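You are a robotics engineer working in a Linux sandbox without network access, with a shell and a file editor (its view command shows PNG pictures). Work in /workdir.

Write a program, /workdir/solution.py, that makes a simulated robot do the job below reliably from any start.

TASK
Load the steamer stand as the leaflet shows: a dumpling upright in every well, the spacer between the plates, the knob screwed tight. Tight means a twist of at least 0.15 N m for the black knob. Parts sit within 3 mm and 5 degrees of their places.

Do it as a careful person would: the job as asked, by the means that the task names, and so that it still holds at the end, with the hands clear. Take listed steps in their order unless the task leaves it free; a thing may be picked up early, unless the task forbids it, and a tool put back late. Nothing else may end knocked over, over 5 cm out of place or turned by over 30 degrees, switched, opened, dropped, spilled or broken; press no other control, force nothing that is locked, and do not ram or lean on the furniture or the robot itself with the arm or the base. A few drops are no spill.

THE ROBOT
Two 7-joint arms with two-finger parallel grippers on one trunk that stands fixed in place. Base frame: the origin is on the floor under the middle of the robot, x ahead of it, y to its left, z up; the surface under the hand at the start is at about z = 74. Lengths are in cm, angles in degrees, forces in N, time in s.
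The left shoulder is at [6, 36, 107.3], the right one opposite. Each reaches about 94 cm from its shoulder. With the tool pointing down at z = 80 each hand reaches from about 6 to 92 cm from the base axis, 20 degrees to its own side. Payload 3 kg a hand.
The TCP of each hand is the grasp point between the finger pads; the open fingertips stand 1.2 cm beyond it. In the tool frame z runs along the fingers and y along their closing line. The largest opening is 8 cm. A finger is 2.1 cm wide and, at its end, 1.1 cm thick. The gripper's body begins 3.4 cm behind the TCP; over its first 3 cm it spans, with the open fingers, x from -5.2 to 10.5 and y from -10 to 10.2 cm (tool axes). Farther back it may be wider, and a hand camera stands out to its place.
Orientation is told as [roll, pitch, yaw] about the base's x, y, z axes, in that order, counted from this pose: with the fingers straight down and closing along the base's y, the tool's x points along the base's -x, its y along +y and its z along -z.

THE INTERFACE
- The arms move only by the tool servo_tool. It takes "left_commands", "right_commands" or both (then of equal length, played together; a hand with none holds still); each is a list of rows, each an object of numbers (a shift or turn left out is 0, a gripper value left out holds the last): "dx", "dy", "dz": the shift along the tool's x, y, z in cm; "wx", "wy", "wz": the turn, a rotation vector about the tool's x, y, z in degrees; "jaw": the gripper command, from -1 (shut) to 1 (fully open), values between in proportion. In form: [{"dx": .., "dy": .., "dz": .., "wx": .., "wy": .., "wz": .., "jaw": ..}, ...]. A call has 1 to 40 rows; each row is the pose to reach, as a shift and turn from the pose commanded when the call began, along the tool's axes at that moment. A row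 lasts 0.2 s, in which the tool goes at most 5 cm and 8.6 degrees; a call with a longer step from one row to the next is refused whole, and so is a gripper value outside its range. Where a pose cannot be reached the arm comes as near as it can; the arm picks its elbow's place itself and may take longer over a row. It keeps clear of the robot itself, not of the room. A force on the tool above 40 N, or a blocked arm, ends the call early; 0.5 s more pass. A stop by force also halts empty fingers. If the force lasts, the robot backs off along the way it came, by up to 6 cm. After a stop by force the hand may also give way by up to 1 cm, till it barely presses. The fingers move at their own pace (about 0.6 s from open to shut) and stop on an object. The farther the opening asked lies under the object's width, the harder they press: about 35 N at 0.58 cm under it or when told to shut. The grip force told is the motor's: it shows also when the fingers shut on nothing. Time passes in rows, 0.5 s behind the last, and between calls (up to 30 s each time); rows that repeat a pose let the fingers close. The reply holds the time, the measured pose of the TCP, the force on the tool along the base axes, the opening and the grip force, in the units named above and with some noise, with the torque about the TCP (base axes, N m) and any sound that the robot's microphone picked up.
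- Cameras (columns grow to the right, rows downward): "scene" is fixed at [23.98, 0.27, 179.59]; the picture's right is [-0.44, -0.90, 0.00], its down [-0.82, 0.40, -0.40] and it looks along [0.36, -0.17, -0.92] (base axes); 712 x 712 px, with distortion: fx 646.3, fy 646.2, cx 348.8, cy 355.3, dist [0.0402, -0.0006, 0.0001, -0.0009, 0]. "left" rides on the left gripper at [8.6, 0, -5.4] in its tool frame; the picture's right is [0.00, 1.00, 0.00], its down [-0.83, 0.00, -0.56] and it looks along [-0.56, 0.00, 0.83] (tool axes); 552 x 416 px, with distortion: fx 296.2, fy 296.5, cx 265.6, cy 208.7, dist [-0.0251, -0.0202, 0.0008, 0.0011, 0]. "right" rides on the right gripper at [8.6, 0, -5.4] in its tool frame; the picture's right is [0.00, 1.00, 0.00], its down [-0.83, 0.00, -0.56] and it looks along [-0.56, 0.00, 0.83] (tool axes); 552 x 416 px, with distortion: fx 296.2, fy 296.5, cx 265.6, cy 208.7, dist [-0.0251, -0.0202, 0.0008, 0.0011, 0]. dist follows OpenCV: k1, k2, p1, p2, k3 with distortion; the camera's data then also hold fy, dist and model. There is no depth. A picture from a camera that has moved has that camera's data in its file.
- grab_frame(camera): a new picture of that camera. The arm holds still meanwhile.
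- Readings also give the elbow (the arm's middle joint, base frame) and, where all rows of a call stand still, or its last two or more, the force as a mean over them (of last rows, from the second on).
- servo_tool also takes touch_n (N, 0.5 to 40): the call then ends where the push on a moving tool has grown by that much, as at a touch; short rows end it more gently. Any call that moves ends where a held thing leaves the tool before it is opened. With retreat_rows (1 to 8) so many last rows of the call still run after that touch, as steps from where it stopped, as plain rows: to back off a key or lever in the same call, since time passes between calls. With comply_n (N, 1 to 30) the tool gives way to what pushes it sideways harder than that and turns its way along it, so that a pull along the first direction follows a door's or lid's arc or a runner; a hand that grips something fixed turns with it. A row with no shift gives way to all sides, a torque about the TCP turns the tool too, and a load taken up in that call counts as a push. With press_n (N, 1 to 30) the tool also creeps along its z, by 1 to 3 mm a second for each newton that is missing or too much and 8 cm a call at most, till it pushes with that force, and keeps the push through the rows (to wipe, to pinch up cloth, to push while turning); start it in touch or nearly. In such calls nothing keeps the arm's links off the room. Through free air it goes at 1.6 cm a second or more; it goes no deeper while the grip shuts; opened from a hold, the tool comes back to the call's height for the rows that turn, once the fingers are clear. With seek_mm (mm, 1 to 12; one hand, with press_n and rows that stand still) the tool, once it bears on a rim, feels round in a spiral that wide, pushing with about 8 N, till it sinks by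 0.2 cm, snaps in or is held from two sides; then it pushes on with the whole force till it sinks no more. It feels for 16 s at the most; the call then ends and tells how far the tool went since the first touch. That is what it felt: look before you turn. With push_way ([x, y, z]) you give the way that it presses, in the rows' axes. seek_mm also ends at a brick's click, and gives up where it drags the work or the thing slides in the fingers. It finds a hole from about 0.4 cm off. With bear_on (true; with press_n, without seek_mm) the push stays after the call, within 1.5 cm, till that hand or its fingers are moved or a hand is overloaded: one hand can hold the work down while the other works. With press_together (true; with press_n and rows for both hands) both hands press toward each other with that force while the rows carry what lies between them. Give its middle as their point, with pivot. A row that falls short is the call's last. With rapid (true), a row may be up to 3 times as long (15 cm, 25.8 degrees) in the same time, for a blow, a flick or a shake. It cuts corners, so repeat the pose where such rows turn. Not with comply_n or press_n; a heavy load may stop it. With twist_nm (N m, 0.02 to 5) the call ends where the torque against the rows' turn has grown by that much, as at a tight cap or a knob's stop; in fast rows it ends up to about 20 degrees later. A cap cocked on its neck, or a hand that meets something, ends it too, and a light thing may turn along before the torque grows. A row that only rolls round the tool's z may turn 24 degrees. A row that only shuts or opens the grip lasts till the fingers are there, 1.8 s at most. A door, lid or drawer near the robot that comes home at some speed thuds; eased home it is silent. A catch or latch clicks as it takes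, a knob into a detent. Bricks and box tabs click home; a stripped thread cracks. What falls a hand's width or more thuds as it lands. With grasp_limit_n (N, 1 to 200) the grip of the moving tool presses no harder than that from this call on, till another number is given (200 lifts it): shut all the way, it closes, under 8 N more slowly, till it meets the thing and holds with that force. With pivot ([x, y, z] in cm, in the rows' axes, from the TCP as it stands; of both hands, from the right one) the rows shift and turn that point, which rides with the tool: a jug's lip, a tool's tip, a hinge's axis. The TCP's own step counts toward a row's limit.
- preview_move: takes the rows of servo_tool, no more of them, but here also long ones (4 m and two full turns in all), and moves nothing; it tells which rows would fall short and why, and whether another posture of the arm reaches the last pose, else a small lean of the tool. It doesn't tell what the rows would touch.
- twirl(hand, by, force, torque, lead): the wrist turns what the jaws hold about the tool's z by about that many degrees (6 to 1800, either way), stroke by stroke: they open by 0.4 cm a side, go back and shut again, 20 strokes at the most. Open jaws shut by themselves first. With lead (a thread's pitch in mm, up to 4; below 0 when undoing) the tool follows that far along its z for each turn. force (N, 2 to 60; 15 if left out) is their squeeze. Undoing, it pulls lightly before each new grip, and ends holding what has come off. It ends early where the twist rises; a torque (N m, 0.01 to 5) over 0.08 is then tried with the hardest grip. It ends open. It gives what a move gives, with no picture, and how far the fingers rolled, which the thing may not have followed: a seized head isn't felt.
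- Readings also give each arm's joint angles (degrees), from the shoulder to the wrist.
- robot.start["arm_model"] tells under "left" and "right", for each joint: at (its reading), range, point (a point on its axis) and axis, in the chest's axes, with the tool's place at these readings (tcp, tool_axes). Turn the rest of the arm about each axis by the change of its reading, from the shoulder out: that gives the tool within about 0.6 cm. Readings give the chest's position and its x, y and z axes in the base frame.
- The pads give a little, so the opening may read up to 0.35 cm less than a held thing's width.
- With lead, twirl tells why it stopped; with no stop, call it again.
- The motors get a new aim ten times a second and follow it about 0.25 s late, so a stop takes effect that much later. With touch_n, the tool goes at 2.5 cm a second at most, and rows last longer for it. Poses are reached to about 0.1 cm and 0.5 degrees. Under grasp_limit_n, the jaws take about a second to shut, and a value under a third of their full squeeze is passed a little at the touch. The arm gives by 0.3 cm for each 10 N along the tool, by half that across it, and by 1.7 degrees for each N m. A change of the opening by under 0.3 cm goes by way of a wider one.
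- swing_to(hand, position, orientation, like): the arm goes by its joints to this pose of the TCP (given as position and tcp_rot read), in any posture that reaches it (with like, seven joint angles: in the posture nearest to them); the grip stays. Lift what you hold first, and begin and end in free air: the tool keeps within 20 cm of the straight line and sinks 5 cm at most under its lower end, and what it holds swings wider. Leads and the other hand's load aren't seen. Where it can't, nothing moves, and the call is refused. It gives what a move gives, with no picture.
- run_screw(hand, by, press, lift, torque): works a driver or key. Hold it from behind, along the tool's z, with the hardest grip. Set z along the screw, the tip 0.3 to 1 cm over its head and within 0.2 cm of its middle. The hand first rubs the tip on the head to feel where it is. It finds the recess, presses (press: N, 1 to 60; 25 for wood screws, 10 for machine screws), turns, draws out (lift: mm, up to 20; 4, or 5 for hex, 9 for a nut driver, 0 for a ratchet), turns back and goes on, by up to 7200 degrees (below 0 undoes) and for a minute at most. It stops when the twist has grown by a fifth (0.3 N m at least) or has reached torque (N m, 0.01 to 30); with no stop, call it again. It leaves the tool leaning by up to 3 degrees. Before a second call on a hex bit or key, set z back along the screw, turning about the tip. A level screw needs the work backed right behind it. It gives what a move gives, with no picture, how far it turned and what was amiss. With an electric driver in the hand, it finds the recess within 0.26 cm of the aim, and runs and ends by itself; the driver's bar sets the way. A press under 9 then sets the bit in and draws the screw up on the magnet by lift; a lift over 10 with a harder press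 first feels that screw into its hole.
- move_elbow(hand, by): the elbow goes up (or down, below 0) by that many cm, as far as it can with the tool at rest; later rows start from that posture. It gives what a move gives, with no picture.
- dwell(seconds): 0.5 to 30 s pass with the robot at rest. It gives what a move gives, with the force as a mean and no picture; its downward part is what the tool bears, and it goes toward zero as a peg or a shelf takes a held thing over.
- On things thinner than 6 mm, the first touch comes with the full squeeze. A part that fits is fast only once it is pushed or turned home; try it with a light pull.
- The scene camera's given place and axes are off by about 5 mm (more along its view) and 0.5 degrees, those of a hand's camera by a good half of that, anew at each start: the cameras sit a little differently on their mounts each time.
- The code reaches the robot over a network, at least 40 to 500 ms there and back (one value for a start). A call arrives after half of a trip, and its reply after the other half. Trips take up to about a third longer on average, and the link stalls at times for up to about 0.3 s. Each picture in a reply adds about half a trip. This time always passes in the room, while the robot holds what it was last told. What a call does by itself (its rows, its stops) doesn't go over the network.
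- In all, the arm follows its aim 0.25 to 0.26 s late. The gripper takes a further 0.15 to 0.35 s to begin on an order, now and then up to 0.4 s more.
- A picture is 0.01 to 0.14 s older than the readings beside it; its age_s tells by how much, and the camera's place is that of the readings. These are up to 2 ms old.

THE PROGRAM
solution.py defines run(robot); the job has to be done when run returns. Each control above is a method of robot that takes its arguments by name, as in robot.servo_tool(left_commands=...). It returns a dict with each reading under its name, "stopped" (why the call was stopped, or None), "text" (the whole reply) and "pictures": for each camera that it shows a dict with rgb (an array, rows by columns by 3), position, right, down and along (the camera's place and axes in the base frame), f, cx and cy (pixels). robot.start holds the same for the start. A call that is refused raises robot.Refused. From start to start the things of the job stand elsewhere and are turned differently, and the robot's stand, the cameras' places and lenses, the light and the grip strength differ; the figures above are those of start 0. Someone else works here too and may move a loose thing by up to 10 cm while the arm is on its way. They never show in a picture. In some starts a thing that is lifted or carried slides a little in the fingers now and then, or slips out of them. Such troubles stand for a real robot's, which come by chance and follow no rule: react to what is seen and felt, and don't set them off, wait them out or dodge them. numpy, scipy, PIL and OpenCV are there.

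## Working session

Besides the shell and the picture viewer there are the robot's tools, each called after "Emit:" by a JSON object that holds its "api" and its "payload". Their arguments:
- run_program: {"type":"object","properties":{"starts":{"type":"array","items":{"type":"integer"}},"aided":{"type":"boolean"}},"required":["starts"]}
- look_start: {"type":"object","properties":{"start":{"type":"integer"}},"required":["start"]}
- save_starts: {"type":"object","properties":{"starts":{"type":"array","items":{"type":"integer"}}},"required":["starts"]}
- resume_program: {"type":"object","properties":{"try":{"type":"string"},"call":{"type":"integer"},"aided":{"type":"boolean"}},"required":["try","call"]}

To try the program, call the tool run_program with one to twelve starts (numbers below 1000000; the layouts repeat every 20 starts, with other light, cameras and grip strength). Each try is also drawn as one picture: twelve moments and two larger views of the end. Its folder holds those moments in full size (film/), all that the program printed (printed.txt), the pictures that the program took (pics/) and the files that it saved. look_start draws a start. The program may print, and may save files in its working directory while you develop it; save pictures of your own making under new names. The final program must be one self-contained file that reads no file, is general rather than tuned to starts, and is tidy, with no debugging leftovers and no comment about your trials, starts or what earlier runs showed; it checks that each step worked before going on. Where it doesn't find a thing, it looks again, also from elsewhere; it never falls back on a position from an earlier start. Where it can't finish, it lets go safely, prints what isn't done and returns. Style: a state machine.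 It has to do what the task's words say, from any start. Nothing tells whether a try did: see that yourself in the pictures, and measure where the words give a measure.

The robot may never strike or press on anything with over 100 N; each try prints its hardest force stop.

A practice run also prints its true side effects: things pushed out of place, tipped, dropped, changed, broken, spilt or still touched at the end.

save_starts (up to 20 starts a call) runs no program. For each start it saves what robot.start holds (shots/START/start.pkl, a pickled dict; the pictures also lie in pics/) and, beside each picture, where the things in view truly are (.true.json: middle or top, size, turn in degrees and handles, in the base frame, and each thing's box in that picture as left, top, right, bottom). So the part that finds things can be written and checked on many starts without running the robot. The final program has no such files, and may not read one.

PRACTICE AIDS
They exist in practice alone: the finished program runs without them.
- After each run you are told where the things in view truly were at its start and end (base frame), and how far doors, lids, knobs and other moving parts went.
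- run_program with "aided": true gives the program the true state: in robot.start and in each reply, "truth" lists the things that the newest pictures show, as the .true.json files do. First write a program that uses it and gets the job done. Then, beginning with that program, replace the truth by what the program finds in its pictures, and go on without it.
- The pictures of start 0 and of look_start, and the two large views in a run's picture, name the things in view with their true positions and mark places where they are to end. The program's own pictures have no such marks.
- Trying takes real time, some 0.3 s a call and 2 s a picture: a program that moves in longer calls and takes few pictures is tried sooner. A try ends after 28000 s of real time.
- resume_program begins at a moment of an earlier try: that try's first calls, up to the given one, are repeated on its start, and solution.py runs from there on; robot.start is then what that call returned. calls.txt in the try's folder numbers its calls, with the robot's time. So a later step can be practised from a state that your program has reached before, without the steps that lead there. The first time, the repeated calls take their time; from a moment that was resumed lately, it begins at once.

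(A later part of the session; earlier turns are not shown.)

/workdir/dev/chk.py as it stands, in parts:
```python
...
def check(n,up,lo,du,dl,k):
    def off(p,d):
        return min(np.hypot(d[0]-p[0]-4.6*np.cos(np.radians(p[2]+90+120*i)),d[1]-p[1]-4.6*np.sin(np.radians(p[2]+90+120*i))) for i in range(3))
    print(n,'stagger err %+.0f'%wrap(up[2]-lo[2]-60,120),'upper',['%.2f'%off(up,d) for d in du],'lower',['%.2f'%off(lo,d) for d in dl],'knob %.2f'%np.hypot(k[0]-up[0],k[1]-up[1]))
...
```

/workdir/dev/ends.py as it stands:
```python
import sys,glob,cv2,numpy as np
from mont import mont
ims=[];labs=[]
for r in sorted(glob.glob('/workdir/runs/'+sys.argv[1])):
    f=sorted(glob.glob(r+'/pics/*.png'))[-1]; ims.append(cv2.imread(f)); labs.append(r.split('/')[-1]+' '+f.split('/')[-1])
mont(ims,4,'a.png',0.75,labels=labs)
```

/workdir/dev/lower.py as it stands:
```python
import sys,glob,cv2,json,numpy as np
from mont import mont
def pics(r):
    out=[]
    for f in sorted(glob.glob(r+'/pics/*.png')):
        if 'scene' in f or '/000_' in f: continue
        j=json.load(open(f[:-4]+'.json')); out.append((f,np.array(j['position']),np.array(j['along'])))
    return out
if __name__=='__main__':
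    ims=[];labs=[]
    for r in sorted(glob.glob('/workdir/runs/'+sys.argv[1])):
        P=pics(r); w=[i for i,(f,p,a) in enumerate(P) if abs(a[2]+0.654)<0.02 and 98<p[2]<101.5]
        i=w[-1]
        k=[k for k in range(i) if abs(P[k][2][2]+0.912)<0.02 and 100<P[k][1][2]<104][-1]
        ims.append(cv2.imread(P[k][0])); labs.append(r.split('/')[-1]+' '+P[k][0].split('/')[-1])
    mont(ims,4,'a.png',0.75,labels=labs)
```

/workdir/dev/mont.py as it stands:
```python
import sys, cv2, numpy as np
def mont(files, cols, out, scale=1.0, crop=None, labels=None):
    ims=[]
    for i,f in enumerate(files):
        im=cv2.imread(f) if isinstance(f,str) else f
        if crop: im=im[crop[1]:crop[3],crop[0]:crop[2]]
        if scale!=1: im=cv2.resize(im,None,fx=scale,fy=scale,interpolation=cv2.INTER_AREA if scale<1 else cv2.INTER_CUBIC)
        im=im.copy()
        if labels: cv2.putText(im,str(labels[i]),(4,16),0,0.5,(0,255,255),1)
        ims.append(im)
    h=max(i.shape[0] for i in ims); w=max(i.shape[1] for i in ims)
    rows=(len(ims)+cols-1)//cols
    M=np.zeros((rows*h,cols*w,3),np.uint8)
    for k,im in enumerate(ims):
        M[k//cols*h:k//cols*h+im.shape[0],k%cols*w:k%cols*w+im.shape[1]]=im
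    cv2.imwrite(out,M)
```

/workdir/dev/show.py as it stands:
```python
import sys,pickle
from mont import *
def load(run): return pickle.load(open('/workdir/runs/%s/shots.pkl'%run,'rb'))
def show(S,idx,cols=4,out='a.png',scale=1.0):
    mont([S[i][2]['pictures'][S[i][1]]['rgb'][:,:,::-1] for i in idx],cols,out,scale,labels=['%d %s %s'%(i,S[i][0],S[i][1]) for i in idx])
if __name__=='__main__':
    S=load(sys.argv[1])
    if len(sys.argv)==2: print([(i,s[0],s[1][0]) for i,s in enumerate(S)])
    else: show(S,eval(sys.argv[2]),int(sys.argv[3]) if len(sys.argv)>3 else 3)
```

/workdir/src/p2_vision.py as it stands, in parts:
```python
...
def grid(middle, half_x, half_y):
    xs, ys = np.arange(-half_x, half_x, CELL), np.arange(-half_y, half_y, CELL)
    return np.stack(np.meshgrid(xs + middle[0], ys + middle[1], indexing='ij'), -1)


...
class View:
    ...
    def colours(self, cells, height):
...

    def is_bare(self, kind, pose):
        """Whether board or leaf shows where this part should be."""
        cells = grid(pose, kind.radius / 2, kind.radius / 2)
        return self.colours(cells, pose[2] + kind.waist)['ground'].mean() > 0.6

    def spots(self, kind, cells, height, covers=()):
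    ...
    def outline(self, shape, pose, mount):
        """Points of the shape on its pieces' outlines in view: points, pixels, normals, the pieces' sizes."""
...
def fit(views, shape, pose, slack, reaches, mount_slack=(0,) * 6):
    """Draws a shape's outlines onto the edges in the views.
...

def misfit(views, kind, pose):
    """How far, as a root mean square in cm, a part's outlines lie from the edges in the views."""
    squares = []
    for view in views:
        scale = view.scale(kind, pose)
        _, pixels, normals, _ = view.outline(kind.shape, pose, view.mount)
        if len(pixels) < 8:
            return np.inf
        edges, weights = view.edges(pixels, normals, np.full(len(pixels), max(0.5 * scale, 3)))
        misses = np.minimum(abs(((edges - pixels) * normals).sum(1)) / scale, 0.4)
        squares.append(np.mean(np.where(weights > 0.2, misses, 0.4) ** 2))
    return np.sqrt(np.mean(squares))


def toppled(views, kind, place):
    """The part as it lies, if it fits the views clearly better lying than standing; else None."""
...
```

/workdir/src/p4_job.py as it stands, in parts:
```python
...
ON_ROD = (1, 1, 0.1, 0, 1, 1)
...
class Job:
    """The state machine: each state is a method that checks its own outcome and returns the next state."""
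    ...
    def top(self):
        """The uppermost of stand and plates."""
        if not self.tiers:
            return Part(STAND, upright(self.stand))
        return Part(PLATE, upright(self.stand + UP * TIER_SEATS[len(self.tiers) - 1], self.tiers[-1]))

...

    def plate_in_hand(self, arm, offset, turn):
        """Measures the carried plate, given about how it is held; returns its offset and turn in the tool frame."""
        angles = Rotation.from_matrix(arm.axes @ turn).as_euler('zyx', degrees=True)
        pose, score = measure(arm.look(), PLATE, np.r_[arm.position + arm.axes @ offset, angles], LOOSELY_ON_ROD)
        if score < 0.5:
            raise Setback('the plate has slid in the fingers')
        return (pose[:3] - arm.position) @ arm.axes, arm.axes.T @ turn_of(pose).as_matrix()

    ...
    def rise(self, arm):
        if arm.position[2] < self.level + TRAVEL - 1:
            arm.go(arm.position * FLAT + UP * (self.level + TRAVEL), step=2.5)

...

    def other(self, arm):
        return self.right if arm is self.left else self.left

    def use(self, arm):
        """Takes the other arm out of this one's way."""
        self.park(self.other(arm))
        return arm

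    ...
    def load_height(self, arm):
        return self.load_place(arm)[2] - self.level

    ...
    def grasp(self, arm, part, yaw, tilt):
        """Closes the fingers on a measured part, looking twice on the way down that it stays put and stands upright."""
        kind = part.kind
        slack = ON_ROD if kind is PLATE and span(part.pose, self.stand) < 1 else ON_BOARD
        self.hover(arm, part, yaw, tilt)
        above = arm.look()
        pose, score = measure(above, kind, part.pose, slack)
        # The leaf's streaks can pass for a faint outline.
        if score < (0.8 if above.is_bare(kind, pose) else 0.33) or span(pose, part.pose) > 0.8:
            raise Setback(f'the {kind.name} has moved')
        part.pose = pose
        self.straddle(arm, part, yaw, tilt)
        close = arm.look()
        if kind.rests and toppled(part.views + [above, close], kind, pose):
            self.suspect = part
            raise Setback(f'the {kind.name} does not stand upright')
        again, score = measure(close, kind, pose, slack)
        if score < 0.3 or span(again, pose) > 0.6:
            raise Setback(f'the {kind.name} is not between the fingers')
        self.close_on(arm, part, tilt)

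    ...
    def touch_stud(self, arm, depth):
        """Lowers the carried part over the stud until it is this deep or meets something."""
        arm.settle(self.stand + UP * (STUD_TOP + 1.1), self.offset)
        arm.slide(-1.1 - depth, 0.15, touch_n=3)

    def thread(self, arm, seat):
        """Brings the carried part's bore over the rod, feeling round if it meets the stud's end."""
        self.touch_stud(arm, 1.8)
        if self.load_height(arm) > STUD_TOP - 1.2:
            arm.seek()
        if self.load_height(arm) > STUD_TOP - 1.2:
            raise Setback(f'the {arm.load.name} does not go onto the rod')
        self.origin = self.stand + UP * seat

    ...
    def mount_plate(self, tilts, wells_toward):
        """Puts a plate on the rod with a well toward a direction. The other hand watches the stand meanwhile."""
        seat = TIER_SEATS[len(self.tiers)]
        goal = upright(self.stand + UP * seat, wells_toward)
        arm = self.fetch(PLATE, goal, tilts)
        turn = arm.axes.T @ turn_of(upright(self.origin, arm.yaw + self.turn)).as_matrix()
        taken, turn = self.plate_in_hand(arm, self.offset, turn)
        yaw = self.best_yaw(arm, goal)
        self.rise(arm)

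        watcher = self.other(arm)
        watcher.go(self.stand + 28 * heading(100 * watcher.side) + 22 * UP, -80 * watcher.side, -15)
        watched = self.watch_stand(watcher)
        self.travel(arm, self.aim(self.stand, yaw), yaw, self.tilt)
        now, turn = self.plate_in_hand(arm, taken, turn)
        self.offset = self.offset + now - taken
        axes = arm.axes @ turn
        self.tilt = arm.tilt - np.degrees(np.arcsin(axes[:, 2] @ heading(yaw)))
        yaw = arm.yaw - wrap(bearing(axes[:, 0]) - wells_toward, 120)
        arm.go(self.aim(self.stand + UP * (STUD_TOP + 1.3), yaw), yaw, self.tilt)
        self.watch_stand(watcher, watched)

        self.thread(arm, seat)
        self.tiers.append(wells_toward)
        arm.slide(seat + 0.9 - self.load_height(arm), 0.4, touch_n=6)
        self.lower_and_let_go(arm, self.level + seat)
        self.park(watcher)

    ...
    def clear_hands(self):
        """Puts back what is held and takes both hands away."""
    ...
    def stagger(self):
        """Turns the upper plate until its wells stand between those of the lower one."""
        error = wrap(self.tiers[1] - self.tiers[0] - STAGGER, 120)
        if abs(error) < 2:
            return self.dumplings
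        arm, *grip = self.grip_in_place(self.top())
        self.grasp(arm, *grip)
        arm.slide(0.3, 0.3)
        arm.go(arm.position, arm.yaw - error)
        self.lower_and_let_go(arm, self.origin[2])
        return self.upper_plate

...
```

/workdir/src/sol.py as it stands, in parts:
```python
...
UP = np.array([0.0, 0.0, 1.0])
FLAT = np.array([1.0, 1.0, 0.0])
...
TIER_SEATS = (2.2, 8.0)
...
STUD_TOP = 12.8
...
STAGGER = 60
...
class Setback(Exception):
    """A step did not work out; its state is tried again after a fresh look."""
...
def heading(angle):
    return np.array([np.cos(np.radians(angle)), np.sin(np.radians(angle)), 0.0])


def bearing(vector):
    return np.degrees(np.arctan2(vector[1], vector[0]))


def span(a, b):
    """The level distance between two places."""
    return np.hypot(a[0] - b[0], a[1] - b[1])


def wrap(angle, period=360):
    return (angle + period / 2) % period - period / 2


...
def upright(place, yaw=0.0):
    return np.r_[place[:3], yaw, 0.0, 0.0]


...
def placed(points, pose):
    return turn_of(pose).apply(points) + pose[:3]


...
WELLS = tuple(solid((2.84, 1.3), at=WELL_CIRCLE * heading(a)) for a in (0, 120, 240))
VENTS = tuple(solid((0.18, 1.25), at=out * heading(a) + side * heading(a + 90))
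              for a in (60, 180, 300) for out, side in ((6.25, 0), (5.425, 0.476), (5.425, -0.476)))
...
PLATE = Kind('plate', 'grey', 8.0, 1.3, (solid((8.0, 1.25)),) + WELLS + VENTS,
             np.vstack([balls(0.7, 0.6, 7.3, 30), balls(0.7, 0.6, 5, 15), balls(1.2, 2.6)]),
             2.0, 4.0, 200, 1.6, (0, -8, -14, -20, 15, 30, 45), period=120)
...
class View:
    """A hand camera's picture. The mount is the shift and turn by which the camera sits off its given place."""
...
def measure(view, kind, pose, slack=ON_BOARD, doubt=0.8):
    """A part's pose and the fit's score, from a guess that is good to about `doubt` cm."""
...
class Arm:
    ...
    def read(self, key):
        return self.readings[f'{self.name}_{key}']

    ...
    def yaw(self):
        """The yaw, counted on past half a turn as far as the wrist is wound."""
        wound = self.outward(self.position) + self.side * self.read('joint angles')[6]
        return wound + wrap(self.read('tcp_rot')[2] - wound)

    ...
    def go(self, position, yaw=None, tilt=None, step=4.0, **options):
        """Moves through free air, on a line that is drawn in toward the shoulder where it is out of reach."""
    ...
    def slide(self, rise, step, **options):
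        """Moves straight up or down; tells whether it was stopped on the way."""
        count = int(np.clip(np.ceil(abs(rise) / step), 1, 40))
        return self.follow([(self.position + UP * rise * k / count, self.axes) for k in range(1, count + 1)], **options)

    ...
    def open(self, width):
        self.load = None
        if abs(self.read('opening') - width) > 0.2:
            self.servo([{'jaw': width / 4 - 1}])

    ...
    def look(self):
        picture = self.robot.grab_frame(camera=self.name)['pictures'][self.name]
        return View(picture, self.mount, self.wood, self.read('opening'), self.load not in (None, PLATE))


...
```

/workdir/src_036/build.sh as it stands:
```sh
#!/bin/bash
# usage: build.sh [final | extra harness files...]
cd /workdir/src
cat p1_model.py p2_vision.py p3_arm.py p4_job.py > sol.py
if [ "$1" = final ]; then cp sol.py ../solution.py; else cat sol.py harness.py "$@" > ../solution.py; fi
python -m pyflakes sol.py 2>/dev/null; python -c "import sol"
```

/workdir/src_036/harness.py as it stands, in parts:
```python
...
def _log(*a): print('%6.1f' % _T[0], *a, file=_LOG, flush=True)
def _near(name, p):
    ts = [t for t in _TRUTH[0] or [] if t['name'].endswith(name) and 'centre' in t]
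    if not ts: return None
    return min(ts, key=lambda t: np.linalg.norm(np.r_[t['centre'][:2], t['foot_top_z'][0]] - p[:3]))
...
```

```bash
cd /workdir/dev; python - <<'E'
from chk import check
check(200,(55.8,-8.9,170),(55.8,-9,-10),[(60.2,-7.4),(52.3,-5.9),(55,-13.5)],[(51.4,-10.6),(59.3,-11.9)],(55.8,-9))
check(201,(61.1,2.2,-56),(61.1,2.2,4),[(57,4.2),(61.3,-2.3),(64.8,4.8)],[(60.8,6.9),(57.3,-.5),(65.3,.2)],(61.1,2.2))
check(202,(66.5,7.6,-59),(66.5,7.6,1),[(66.7,3),(70.6,10),(62.6,9.9)],[(62.7,5.2),(70.6,5.4)],(66.5,7.6))
check(203,(55.7,-3.1,-55),(55.8,-3.1,6),[(51.5,-1),(59.6,-.4),(56.1,-7.6)],[(52,-5.8),(55.3,1.5),(60.1,-5)],(55.7,-3.1))
check(204,(71.8,1.8,-64),(71.8,1.9,-124),[(68.1,4.4),(75.9,3.8),(71.5,-2.6)],[(67.7,-.2),(75.6,-.7)],(71.8,1.9))
check(205,(66.1,6.4,-60),(66.1,6.4,3),[(62.1,8.7),(70.1,8.7),(66.2,1.8)],[(62.2,3.8)],(66.1,6.4))
check(206,(61.7,7.9,-58),(61.7,7.9,2),[(65.6,10.4),(57.7,10.1),(61.8,3.4)],[(57.8,5.4)],(61.6,7.9))
check(207,(63.6,5,178),(63.6,4.9,-2),[(59.7,7.4),(67.6,7.1),(63.5,.4)],[(59.5,2.7),(67.5,2.5)],(63.5,4.9))
check(208,(67.6,-3.8,175),(67.5,-3.8,115),[(71.7,-1.9),(63.9,-1.2),(67.1,-8.4)],[(63.4,-5.7)],(67.5,-3.8))
check(213,(56.3,-2.9,-58),(56.3,-2.9,2),[(52.2,-.7),(60.2,-.6),(56.6,-7.5)],[(52.4,-5.2),(56.1,1.7),(60.4,-5.1)],(56.3,-2.9))
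check(214,(55,12.6,-63),(54.9,12.6,118),[(54.8,8),(51,15.2),(59.2,14.8)],[(50.8,10.4)],(54.9,12.6))
check(217,(66.7,-3.4,-69),(66.6,-3.4,-128),[(63.1,-.5),(66.1,-7.9),(71,-1.7)],[(62.4,-5.1)],(66.6,-3.4))
E
python ends.py '036_*'; cp a.png c.png; python lower.py '036_*'; python - <<'E'
from lower import *
a=cv2.imread('a.png'); c=cv2.imread('c.png'); cv2.imwrite('a.png',cv2.resize(np.vstack([a,c]),None,fx=0.8,fy=0.8,interpolation=cv2.INTER_AREA))
ims=[];labs=[]
for n in (217,207):
    P=pics('/workdir/runs/036_start%d'%n)
    s=[i for i in range(6,len(P)) if P[i][1][2]>116 and P[i-1][1][2]<116][0]
    for k in (s-3,s-2,s-1,s+(n==217)):
        ims.append(cv2.imread(P[k][0])); labs.append('%d %s'%(n,P[k][0].split('/')[-1])); print(n,P[k][0].split('/')[-1],P[k][1],P[k][2])
mont(ims,4,'b.png',0.75,labels=labs)
E
```

```text
200 stagger err +0 upper ['0.11', '0.05', '0.07'] lower ['0.08', '0.06'] knob 0.10
201 stagger err +0 upper ['0.04', '0.15', '0.12'] lower ['0.11', '0.13', '0.07'] knob 0.00
202 stagger err +0 upper ['0.12', '0.16', '0.14'] lower ['0.15', '0.08'] knob 0.00
203 stagger err -1 upper ['0.16', '0.15', '0.08'] lower ['0.08', '0.03', '0.10'] knob 0.00
204 stagger err +0 upper ['0.12', '0.04', '0.19'] lower ['0.09', '0.03'] knob 0.10
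205 stagger err -3 upper ['0.02', '0.02', '0.10'] lower ['0.10'] knob 0.00
206 stagger err +0 upper ['0.06', '0.07', '0.11'] lower ['0.06'] knob 0.10
207 stagger err +0 upper ['0.04', '0.09', '0.06'] lower ['0.06', '0.04'] knob 0.14
208 stagger err +0 upper ['0.08', '0.08', '0.10'] lower ['0.08'] knob 0.10
213 stagger err +0 upper ['0.06', '0.14', '0.14'] lower ['0.14', '0.04', '0.06'] knob 0.00
214 stagger err -1 upper ['0.04', '0.17', '0.15'] lower ['0.06'] knob 0.10
217 stagger err -1 upper ['0.03', '0.13', '0.05'] lower ['0.07'] knob 0.10
217 290_right.png [ 61.53 -45.39  97.91] [ 0.4569  0.3326 -0.825 ]
217 293_right.png [ 61.65 -45.19  87.16] [ 0.4545  0.3326 -0.8263]
217 296_right.png [ 61.76 -45.19  82.19] [ 0.4547  0.3326 -0.8262]
217 306_right.png [ 55.55 -26.23 119.89] [ 4.112e-01  6.000e-04 -9.115e-01]
207 209_left.png [70.15 31.54 88.35] [ 0.2841 -0.4877 -0.8256]
207 214_left.png [70.19 31.44 83.26] [ 0.2842 -0.4879 -0.8254]
207 216_left.png [70.13 31.52 83.25] [ 0.2842 -0.4878 -0.8255]
207 222_left.png [ 52.42  25.62 119.7 ] [ 0.4103  0.007  -0.9119]
```

View /workdir/dev/a.png

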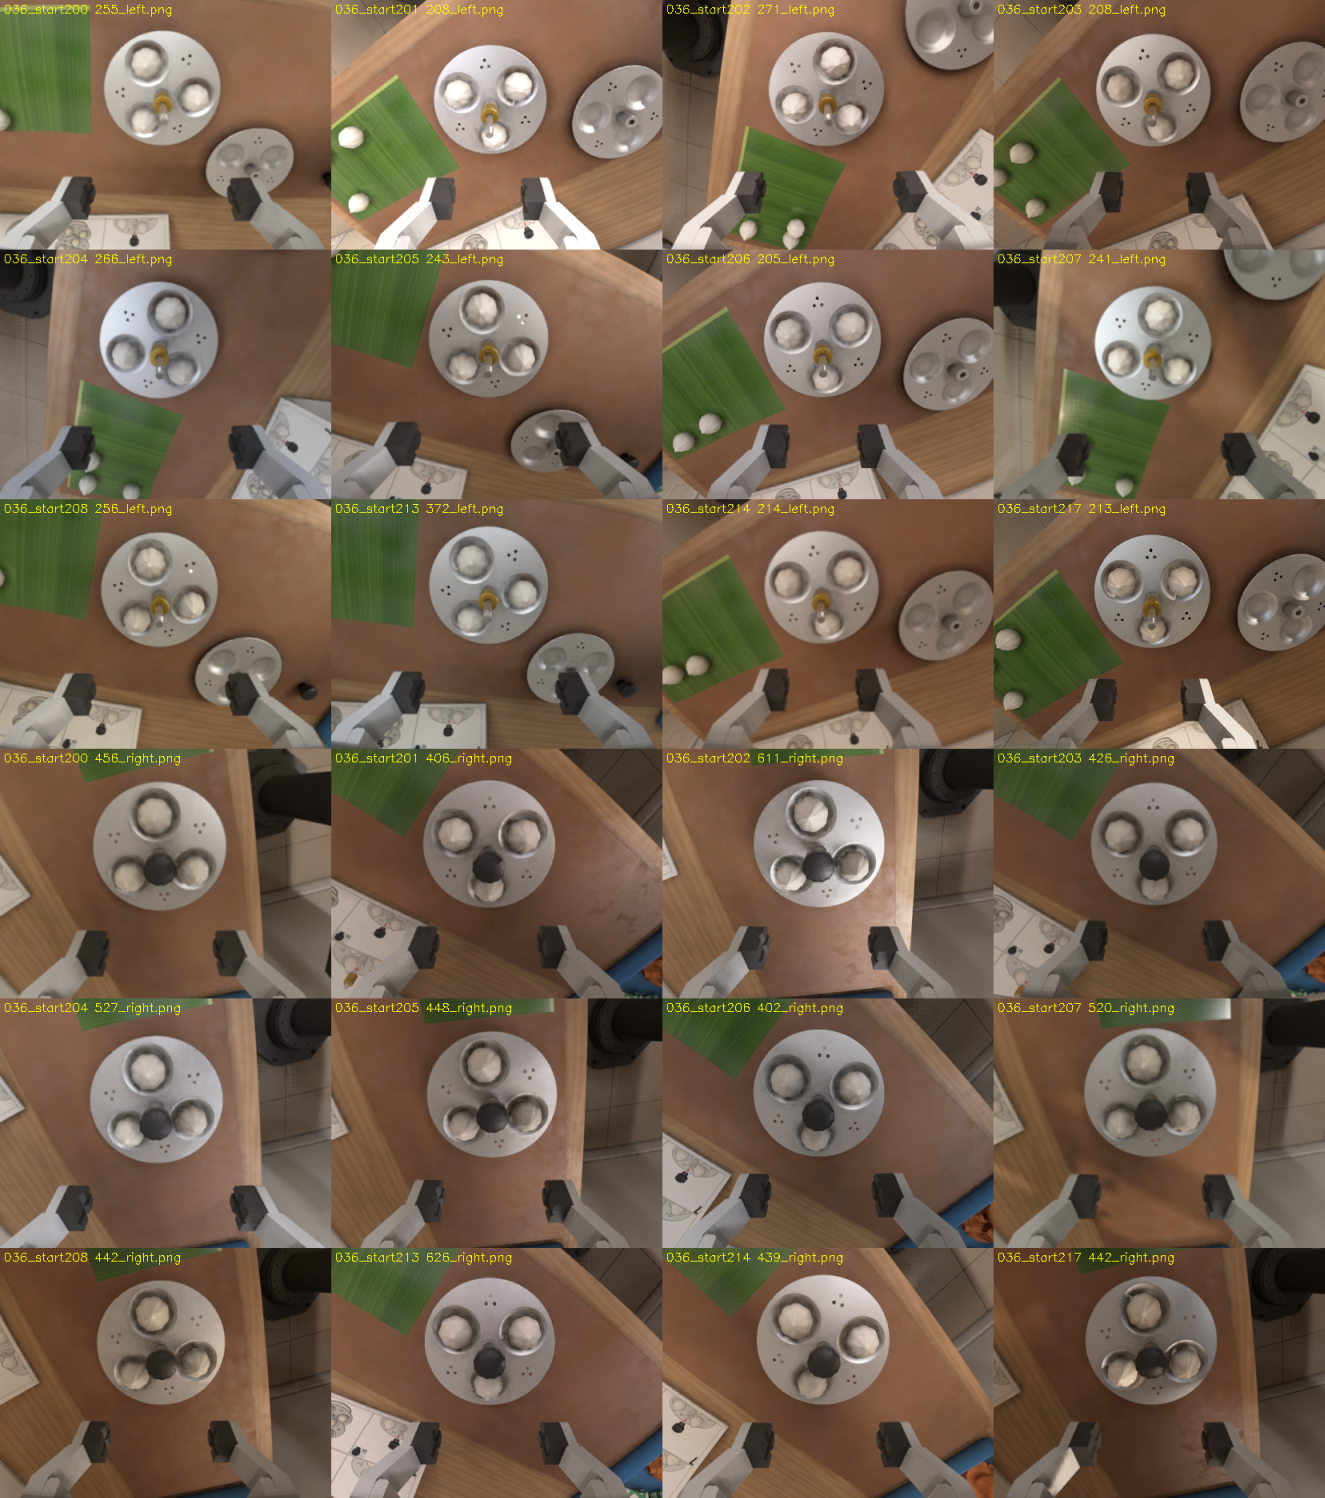

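View /workdir/dev/b.png

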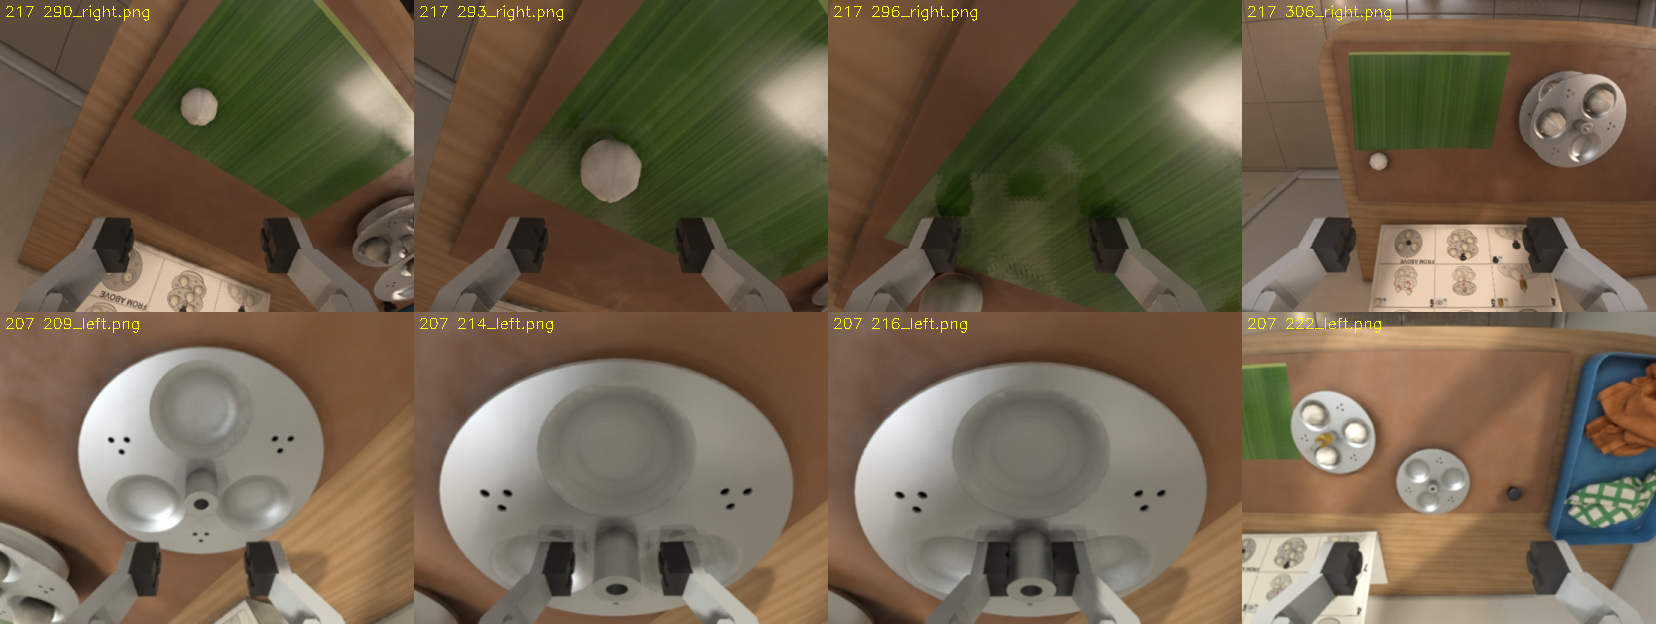

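```bash
cd /workdir/dev; cat > t43.py <<'E'
import sys,json; sys.path.insert(0,'/workdir/src')
from sol import *
from lower import pics
def view(f):
    j=json.load(open(f[:-4]+'.json')); j['rgb']=cv2.imread(f)[:,:,::-1]; return View(j,np.zeros(6),None,6,False)
for run in sys.argv[1:]:
    print(run); yaw=[95.,35.]
    for f,p,a in pics('/workdir/runs/'+run):
        if abs(a[2]+0.912)<0.02 and 100<p[2]<108:
            tier=int(p[2]>104.3); v=view(f)
            h=a*FLAT/np.linalg.norm(a[:2]); tcp=p+h*(8.6*np.cos(np.radians(10))-5.4*np.sin(np.radians(10)))
            pose,score=measure(v,PLATE,upright(np.r_[(tcp-h)[:2],75+TIER_SEATS[tier]],yaw[tier]),(1,1,0.3,0,1,1),1.5)
            if score>0.7: print('  ',f.split('/')[-1],'tier',tier,'yaw %.1f'%(pose[3]%120),'at %.1f %.1f'%tuple(pose[:2]))
E
python t43.py 036_start205 035_start114
```

```text
036_start205
   103_left.png tier 0 yaw 95.3 at 66.5 5.5
   106_left.png tier 0 yaw 95.4 at 66.4 5.5
   132_left.png tier 0 yaw 95.3 at 66.2 5.6
   162_right.png tier 0 yaw 95.5 at 66.2 6.2
   188_right.png tier 0 yaw 95.6 at 66.2 5.7
   211_right.png tier 0 yaw 95.6 at 66.8 5.9
   214_right.png tier 0 yaw 95.6 at 66.8 5.9
   238_right.png tier 0 yaw 88.2 at 65.8 5.8
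   240_right.png tier 0 yaw 88.2 at 65.8 5.8
   243_left.png tier 0 yaw 87.9 at 65.8 5.3
   275_left.png tier 1 yaw 27.2 at 65.7 6.6
   277_left.png tier 1 yaw 27.1 at 65.7 6.6
   305_right.png tier 1 yaw 27.1 at 65.8 6.5
   326_right.png tier 1 yaw 27.3 at 66.1 6.7
   348_right.png tier 1 yaw 27.4 at 66.2 6.6
   445_left.png tier 1 yaw 30.0 at 66.2 6.0
   448_right.png tier 1 yaw 30.2 at 66.0 6.7
035_start114
   100_left.png tier 0 yaw 103.8 at 55.1 11.8
   128_right.png tier 0 yaw 103.8 at 55.4 12.3
   154_right.png tier 0 yaw 103.9 at 55.8 11.6
   175_right.png tier 0 yaw 104.0 at 55.2 11.2
   177_right.png tier 0 yaw 103.9 at 55.2 11.2
   200_right.png tier 0 yaw 103.9 at 55.8 11.7
   203_left.png tier 0 yaw 103.9 at 55.2 11.9
   223_left.png tier 0 yaw 103.9 at 55.2 11.8
   234_left.png tier 0 yaw 103.9 at 55.2 11.8
   266_left.png tier 1 yaw 43.7 at 55.4 11.6
   268_left.png tier 1 yaw 43.8 at 55.4 11.6
   291_right.png tier 1 yaw 43.8 at 55.8 11.0
   311_right.png tier 1 yaw 43.8 at 55.9 11.7
   332_right.png tier 1 yaw 43.9 at 56.0 11.6
   425_left.png tier 1 yaw 40.7 at 55.7 11.3
   429_right.png tier 1 yaw 40.5 at 56.2 11.6
```

```bash
cd /workdir/dev; cat > t44.py <<'E'
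import sys,glob; sys.path.insert(0,'/workdir/src')
from sol import *
from show import load
for r in sorted(glob.glob('../runs/0[23]*')):
    run=r.split('/')[-1]
    if int(run[:3])<27 or int(run[:3])>34: continue
    try: S=load(run)
    except Exception: continue
    if not any('check_knob' in s[0] for s in S): continue
    out=[]
    for s in S:
        if not any(k in s[0] for k in ('knob/carry','screw','tighten','check_knob')): continue
        T=s[2].get('truth') or []
        P={int(t['centre'][2]>82):t['yaw'] for t in T if t['name'].endswith('plate') and 78<t['centre'][2]<85.3}
        if len(P)==2: out.append('%+.0f'%wrap(P[1]-P[0]-60,120))
        else: out.append('?')
    print(run,' '.join(out))
E
python t44.py
```

```text
031_start19 +1 +0 +0 +1 +1 +0 +0 +0 +0 +1 +0
031_start23 +0 +0 +0 +0 +0 +0 +1 +0 +0 +0 +0
031_start30 +1 +1 +1 +1 +1 +0 +0 +1 +1 +1 +0
031_start36 -1 +0 +0 +0 +0 +0 -1 -1 +0 -1 -1
032_start40 +1 +1 +1 +1 +1 +1 +1 +1 +1 +1 +1
032_start41 +0 +0 +0 +0 +0 +0 +0 +0 +0 +0 -1
032_start42 +1 +0 +1 +1 +1 +1 +0 +1 +0 +1 +1 +1
032_start43 +0 +0 +0 +1 +0 +1 +0 +0 +0 +0 +0
032_start45 +0 +0 +0 +0 +0 +0 +0 +0 +0 +0 +0
032_start46 +1 +1 +1 +0 +0 +0 +0 +1 +1 +0 +0
032_start47 -2 -2 -2 -2 -2 -2 -2 -2 -2 -3 -2
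032_start48 +1 +1 +1 +1 +1 +1 +1 +1 +1 +0 +1 +1
032_start49 -1 -1 -1 -1 -2 -2 -2 -1 -1 -2 -1
032_start50 +0 +0 +0 +0 -1 -1 -1 +0 +0 +0 -1
032_start51 +0 +0 +1 +1 +1 +1 +0 +0 +1 +1 +0 +0
034_start44 -4 -4 -4 -5 -5 -4 -4 -4 -4 -4 -4
034_start52 +0 +0 +0 +0 +0 +0 +0 +0 +0 +0 +0
034_start53 +0 +0 +0 +0 +0 +0 +0 +0 +0 +0 +0 +0 +0
034_start55 +0 +0 +0 +0 +0 +0 +0 +0 -1 +0 -1
034_start56 -1 -1 -1 -1 -1 -1 -1 -1 -1 -1 +0
034_start57 +0 +0 +0 +0 +1 +0 +0 +0 +0 +1 +0
034_start58 -3 -3 -3 -3 -3 -3 -3 -3 -3 -3 -3
034_start59 -1 -2 -2 -1 -1 -2 -2 -2 -2 -2 -1
034_start64 +0 +0 +0 +0 -1 +0 +0 +0 -1 -1 +0
```

```bash
cd /workdir/dev; cat > t45.py <<'E'
import sys,glob; sys.path.insert(0,'/workdir/src')
from sol import *
from show import load
for run in sys.argv[1:]:
    print(run); last=None
    for i,s in enumerate(load(run)):
        T=s[2].get('truth') or []
        P={int(t['centre'][2]>82):t['yaw'] for t in T if t['name'].endswith('plate') and 78<t['centre'][2]<85.3}
        st=[(t['yaw'],t['centre'][:2]) for t in T if t['name'].endswith('stand')]
        if 0 in P:
            now=(P[0],P.get(1))
            if last is None or abs(wrap(now[0]-last[0]))>1 or (now[1] is not None and (last[1] is None or abs(wrap(now[1]-last[1]))>1)):
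                print('  ',i,'%.0f'%s[2]['t'],s[0][:50],now,st); last=now
E
python t45.py 034_start44 034_start58 032_start47 034_start59; for r in 44 58; do grep -n "upper_plate/mount_plate/\(thread\|slide\|lower\|go\)" ../runs/034_start$r/log.txt | sed 's/upper_plate.mount_plate.//; s/ J \[[^]]*\] E[0-9]*//' | cut -c1-260; done
```

```text
034_start44
   25 141 lower_plate/check_top_plate/view_stack/look (-120.0, None) [(-90.0, [71.7, 2.0])]
   62 461 upper_plate/check_top_plate/view_stack/look (-116.0, 180.0) [(-86.0, [71.6, 2.9])]
   92 702 screw/grip_knob/look (-119.0, 177.0) [(-89.0, [71.8, 3.0])]
   94 732 screw/grip_knob/look (-120.0, 175.0) [(-90.0, [72.0, 3.0])]
   96 762 screw/grip_knob/look (-122.0, 174.0) [(-92.0, [72.0, 2.9])]
   98 793 screw/grip_knob/look (-124.0, 172.0) [(-94.0, [72.3, 3.0])]
   99 809 screw/grip_knob/look (-128.0, 168.0) [(-98.0, [72.5, 3.2])]
   100 822 tighten/grip_knob/look (-125.0, 171.0) [(-95.0, [72.4, 3.2])]
034_start58
   25 162 lower_plate/check_top_plate/view_stack/look (1.0, None) [(-90.0, [61.1, -2.8])]
   66 549 upper_plate/check_top_plate/view_stack/look (3.0, -180.0) [(-88.0, [60.6, -2.6])]
032_start47
   25 166 lower_plate/check_top_plate/view_stack/look (6.0, None) [(-118.0, [63.0, 4.9])]
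   46 390 spacer/view_stack/look (-6.0, None) [(-130.0, [62.9, 4.3])]
   56 485 upper_plate/check_top_plate/view_stack/look (-3.0, -65.0) [(-127.0, [62.9, 4.9])]
   77 672 screw/grip_knob/look (-5.0, -67.0) [(-128.0, [62.8, 4.8])]
   85 811 tighten/grip_knob/look (-7.0, -70.0) [(-131.0, [62.8, 4.8])]
034_start59
   25 141 lower_plate/check_top_plate/view_stack/look (8.0, None) [(-90.0, [61.0, 7.0])]
   55 390 upper_plate/check_top_plate/view_stack/look (10.0, -55.0) [(-88.0, [60.9, 7.5])]
   59 428 upper_plate/check_top_plate/view_stack/look (10.0, -52.0) [(-88.0, [60.9, 7.5])]
   81 609 screw/grip_knob/look (8.0, -53.0) [(-90.0, [60.8, 7.3])]
273: 408.4 r go [66.8, -25.4, 97.0] [0.0, -15.1, 80.0] F [0.0, -0.1, -0.7] Tz 0.01 op 4.16 ff 0.0  
279: 416.4 l go [71.79, 2.07, 92.28] [0.4, -20.3, -103.1] F [-0.3, 0.6, -1.8] Tz 0.01 op 1.92 ff 24.4 HELD [ 0.51 -0.01  1.28] tilt 1 yaw -77 
282: 418.8 l thread/touch_stud/settle [71.73, 1.98, 92.13] [0.4, -20.2, -103.1] F [-0.6, 0.4, -0.9] Tz 0.0 op 1.92 ff 24.1 HELD [ 0.47 -0.04  1.24] tilt 1 yaw -77 
283: 419.8 l thread/touch_stud/settle [71.63, 2.04, 92.14] [0.4, -20.2, -103.1] F [-0.1, -0.4, -2.0] Tz 0.0 op 1.92 ff 24.3 HELD [0.53 0.05 1.23] tilt 1 yaw -77 
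284: 420.9 l thread/touch_stud/settle [71.89, 2.07, 92.04] [0.5, -20.2, -103.1] F [-0.2, 0.6, -1.2] Tz 0.02 op 1.92 ff 23.4 HELD [ 0.49 -0.01  1.25] tilt 1 yaw -77 
285: 421.9 l thread/touch_stud/settle [71.75, 2.06, 92.11] [0.4, -20.2, -103.1] F [-0.4, 0.7, -1.2] Tz -0.01 op 1.92 ff 24.2 HELD [0.5  0.03 1.21] tilt 1 yaw -77 
286: 426.0 l thread/touch_stud/slide [71.68, 2.06, 89.95] [0.4, -20.2, -103.1] F [0.4, 0.4, -1.7] Tz 0.02 op 1.92 ff 24.1 HELD [0.51 0.   1.25] tilt 1 yaw -77 ['stopped in row 17 (left hand): the force on the tool changed by as much as was asked; the commanded
287: 449.6 l thread/seek [71.5, 2.77, 86.11] [0.3, -20.3, -103.1] F [-2.6, -1.9, 1.8] Tz -0.06 op 1.92 ff 24.5 HELD [ 0.48 -0.01  1.22] tilt 0 yaw -77 ['the left tool went since the first touch: [-0.19, 0.69, -0.01]']
288: 450.9 l slide [71.66, 2.86, 87.07] [0.5, -20.2, -103.1] F [-1.2, 0.5, 0.0] Tz 0.01 op 1.92 ff 23.7 HELD [0.48 0.02 1.18] tilt 0 yaw -77 
289: 452.9 l lower_and_let_go/slide [71.65, 2.84, 86.12] [0.4, -20.3, -103.1] F [0.1, 0.7, -0.3] Tz -0.02 op 1.92 ff 24.6 HELD [0.52 0.03 1.21] tilt 0 yaw -77 ['stopped in row 7 (left hand): the force on the tool changed by as much as was asked; the commanded 
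290: 454.1 l lower_and_let_go/let_go/open [71.65, 2.84, 86.12] [0.4, -20.2, -103.1] F [-0.3, 0.0, -0.5] Tz -0.02 op 3.99 ff 0.1  
291: 455.8 l lower_and_let_go/let_go/rise/go [71.57, 2.74, 92.41] [-0.2, -20.4, -102.9] F [-0.1, 0.3, 0.7] Tz -0.03 op 3.99 ff 0.0  
301: 496.4 r go [56.34, -30.55, 97.1] [0.1, -15.0, 79.8] F [0.4, -0.6, 0.0] Tz 0.0 op 4.2 ff 0.0  
307: 505.2 l go [61.17, -2.99, 91.97] [0.1, 0.2, -58.1] F [-0.2, 0.0, -0.4] Tz 0.04 op 1.92 ff 42.0 HELD [-0.03  0.02  1.07] tilt 0 yaw -122 
310: 508.2 l thread/touch_stud/settle [61.17, -2.85, 91.83] [0.1, 0.2, -58.1] F [0.8, -0.1, 0.1] Tz 0.0 op 1.92 ff 42.0 HELD [-0.06 -0.    1.03] tilt 0 yaw -122 
311: 509.5 l thread/touch_stud/settle [61.1, -2.87, 91.82] [0.1, 0.2, -58.1] F [0.3, -0.4, -1.2] Tz -0.03 op 1.92 ff 41.7 HELD [-0.03 -0.02  1.02] tilt 0 yaw -122 
312: 512.8 l thread/touch_stud/slide [61.16, -2.85, 90.29] [0.1, 0.2, -58.1] F [-0.5, 0.1, -1.0] Tz 0.02 op 1.92 ff 41.9 HELD [0.02 0.06 1.09] tilt 0 yaw -122 ['stopped in row 12 (left hand): the force on the tool changed by as much as was asked; the commanded
313: 537.4 l thread/seek [60.61, -2.74, 85.85] [0.0, 0.1, -58.2] F [0.4, -2.8, 2.3] Tz 0.02 op 1.92 ff 41.7 HELD [0.04 0.01 1.05] tilt 0 yaw -122 ['the left tool went since the first touch: [-0.52, 0.18, 0.0]']
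314: 538.9 l slide [60.6, -2.54, 86.63] [0.1, 0.2, -58.1] F [0.6, 0.4, -1.2] Tz 0.0 op 1.92 ff 41.9 HELD [0.03 0.02 1.03] tilt 0 yaw -122 
315: 540.9 l lower_and_let_go/slide [60.62, -2.53, 85.84] [0.0, 0.2, -58.1] F [0.0, -0.3, 0.2] Tz 0.01 op 1.92 ff 42.1 HELD [ 0.03 -0.    1.04] tilt 0 yaw -122 ['stopped in row 6 (left hand): the force on the tool changed by as much as was asked; the commanded
316: 542.4 l lower_and_let_go/let_go/open [60.61, -2.42, 85.86] [0.1, 0.2, -58.1] F [-0.4, -0.3, 0.0] Tz -0.03 op 4.02 ff 0.0  
317: 544.1 l lower_and_let_go/let_go/rise/go [60.57, -2.47, 92.38] [0.0, 0.2, -58.1] F [0.4, 0.7, -0.2] Tz -0.04 op 4.02 ff 0.0  
```

```bash
cd /workdir/dev; for f in ../runs/03[1-4]_*/log.txt; do grep -B1 "thread/seek" $f | awk -v r=$(echo $f | cut -d/ -f3) '/touch_stud\/slide/{z=$6; t=$1} /thread\/seek/{print r,$3,"from z",z,"to",$6,"took",$1-t, $(NF-2),$(NF-1)}'; done; cat ../runs/03[1-4]_*/log.txt | grep -c "thread/touch_stud/slide"; grep -h "MEAS watch_stand plate" ../runs/034_*/log.txt | grep -o "yaw [-0-9.]*" | awk '{printf $2" "}'; echo; cat ../src/x_survey.py
```

```text
031_start19 spacer/thread/seek from z 89.7] to 84.43] took 24.6 [-0.08, -0.42,
032_start40 spacer/thread/seek from z 89.93] to 85.22] took 9.5 [-0.1, 0.02,
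032_start42 upper_plate/mount_plate/thread/seek from z 89.85] to 85.86] took 9.2 is now
032_start47 spacer/thread/seek from z 89.09] to 84.41] took 24.9 [-0.1, -0.59,
032_start47 upper_plate/mount_plate/thread/seek from z 90.26] to 85.83] took 24.9 [-0.26, 0.56,
032_start49 spacer/thread/seek from z 90.13] to 85.54] took 9 [-0.07, -0.07,
032_start49 upper_plate/mount_plate/thread/seek from z 90.19] to 85.7] took 24.8 [-0.39, -0.24,
034_start44 upper_plate/mount_plate/thread/seek from z 89.95] to 86.11] took 23.6 [-0.19, 0.69,
034_start53 lower_plate/mount_plate/thread/seek from z 90.85] to 84.07] took 12.7 1 yaw
034_start53 upper_plate/mount_plate/thread/seek from z 89.71] to 85.9] took 23.9 [-0.4, -0.21,
034_start56 lower_plate/mount_plate/thread/seek from z 90.77] to 84.12] took 12.8 0 yaw
034_start56 spacer/thread/seek from z 89.81] to 84.44] took 24.9 [0.12, -0.52,
034_start56 upper_plate/mount_plate/thread/seek from z 90.4] to 85.96] took 24.8 [-0.62, -0.06,
034_start58 upper_plate/mount_plate/thread/seek from z 90.29] to 85.85] took 24.6 [-0.52, 0.18,
034_start59 upper_plate/mount_plate/thread/seek from z 90.3] to 85.88] took 24.6 [-0.18, 0.36,
78
-0.0 -0.1 -0.2 -0.3 0.3 0.5 0.2 0.2 0.2 0.1 -0.4 -0.3 0.1 0.4 0.5 0.5 -0.4 -0.5 

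def _stop(self):
    _log('SURVEY', self.stand, [(p.kind.name, p.pose[:2]) for p in self.loose]); return None
Job.calibrate = _stop
```

```bash
cd /workdir/src; python - <<'E'
p=open('p2_vision.py').read()
a="""def misfit(views, kind, pose):
"""
b='''def covered_plate(view, place):
    """The yaw of a plate under another, and the fit's score, from the wells and vents on the camera's side."""
    toward, tries = heading(bearing(view.place - place)), []
    for yaw in range(0, 120, 6):
        pose = upright(place, yaw)
        near = [piece for piece in WELLS + VENTS if (placed(piece, pose).mean(0) - place) @ toward > 2]
        pose, _, score = fit([view], near, pose, (0, 0, 0, 10, 0, 0), (6, 3, 2))
        tries.append((pose[3], score))
    return max(tries, key=lambda found: found[1])


'''+a
assert p.count(a)==1; open('p2_vision.py','w').write(p.replace(a,b))

p=open('p4_job.py').read()
def sub(a,b):
    global p
    assert p.count(a)==1,a; p=p.replace(a,b)
sub('''        """Brings the carried part's bore over the rod, feeling round if it meets the stud's end."""
        self.touch_stud(arm, 1.8)
''','''        """Brings the carried part's bore over the rod. Where it catches, it is pushed on, and only then felt round."""
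        self.touch_stud(arm, 1.8)
        if self.load_height(arm) > STUD_TOP - 1.2:
            arm.slide(STUD_TOP - 2.3 - self.load_height(arm), 0.15, touch_n=8)
''')
sub('''        watcher.go(self.stand + 28 * heading(100 * watcher.side) + 22 * UP, -80 * watcher.side, -15)
''','''        self.stand_by(watcher)
''')
sub('''    def other(self, arm):
''','''    def stand_by(self, arm):
        """Takes a hand to where it sees the stand from the side, clear of the other one's work."""
        self.rise(arm)
        arm.go(self.stand + 28 * heading(100 * arm.side) + 22 * UP, -80 * arm.side, -15)

    def other(self, arm):
''')
sub('''    def plate_in_hand(self, arm, offset, turn):
''','''    def sight_lower_plate(self):
        """Measures the lower plate's yaw under the upper one, since the stand may have turned meanwhile."""
        arm = self.use(self.arms[(self.setbacks + 1) % 2])
        self.stand_by(arm)
        view = arm.look()
        upper, upper_score = measure(view, PLATE, self.top().pose, ON_ROD)
        yaw, score = covered_plate(view, upper[:3] - UP * (TIER_SEATS[1] - TIER_SEATS[0]))
        if min(upper_score, score) < 0.5:
            raise Setback('the two plates cannot be made out from the side')
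        self.tiers[0] += wrap(yaw - self.tiers[0], 120)

    def plate_in_hand(self, arm, offset, turn):
''')
sub('''        error = wrap(self.tiers[1] - self.tiers[0] - STAGGER, 120)
''','''        self.sight_lower_plate()
        error = wrap(self.tiers[1] - self.tiers[0] - STAGGER, 120)
''')
sub('''        pose, score = measure(above, kind, part.pose, slack)
        # The leaf's streaks can pass for a faint outline.
        if score < (0.8 if above.is_bare(kind, pose) else 0.33) or span(pose, part.pose) > 0.8:
''','''        pose, score = measure(above, kind, part.pose, slack)
        if not above.confirms(kind, pose, score) or span(pose, part.pose) > 0.8:
''')
sub('''        if kind.rests and toppled(part.views + [above, close], kind, pose):
            self.suspect = part
            raise Setback(f'the {kind.name} does not stand upright')
        again, score = measure(close, kind, pose, slack)
        if score < 0.3 or span(again, pose) > 0.6:
''','''        if kind.rests and toppled(part.views + [above, close], kind, pose):
            self.suspect = part
            raise Setback(f'the {kind.name} does not stand upright')
        again, score = measure(close, kind, pose, slack)
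        if not close.confirms(kind, again, score) or span(again, pose) > 0.6:
''')
open('p4_job.py','w').write(p)

p=open('p2_vision.py').read()
sub('''    def is_bare(self, kind, pose):
        """Whether board or leaf shows where this part should be."""
        cells = grid(pose, kind.radius / 2, kind.radius / 2)
        return self.colours(cells, pose[2] + kind.waist)['ground'].mean() > 0.6
''','''    def confirms(self, kind, pose, score):
        """Whether a fit with this score shows the part. A faint outline round bare leaf or board is only its grain."""
        cells = grid(pose, kind.radius / 2, kind.radius / 2)
        return score > (0.8 if self.colours(cells, pose[2] + kind.waist)['ground'].mean() > 0.6 else 0.3)
''')
open('p2_vision.py','w').write(p)
open('x_stagger.py','w').write('''

# experiment: the upper plate is mounted wrongly and the lower plate's yaw is misremembered; stop after stagger
_mp = Job.mount_plate
def _mount(self, tilts, toward):
    upper = bool(self.tiers); wrong = np.random.default_rng(int(self.stand[0] * 1000)).uniform(-12, 12) * upper
    _mp(self, tilts, toward + wrong)
    if upper: self.tiers[0] += wrong; _log('WRONG', wrong)
Job.mount_plate = _mount
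_cp = covered_plate
def covered_plate(view, place):
    yaw, score = _cp(view, place); t = _near('plate', place)
    _log('   COVERED yaw %.1f score %.2f' % (yaw, score), t and 'ERR %.1f' % wrap(yaw - t['yaw'] - 90, 120))
    return yaw, score
_d = Job.dumplings
def _dumplings(self):
    if len(self.tiers) < 2: return _d(self)
    self.setbacks += 1; self.sight_lower_plate(); self.clear_hands()
Job.dumplings = _dumplings
''')
E
./build.sh x_stagger.py; awk 'length>120{print FILENAME": "FNR}' sol.py
```

```text
(no output)
```

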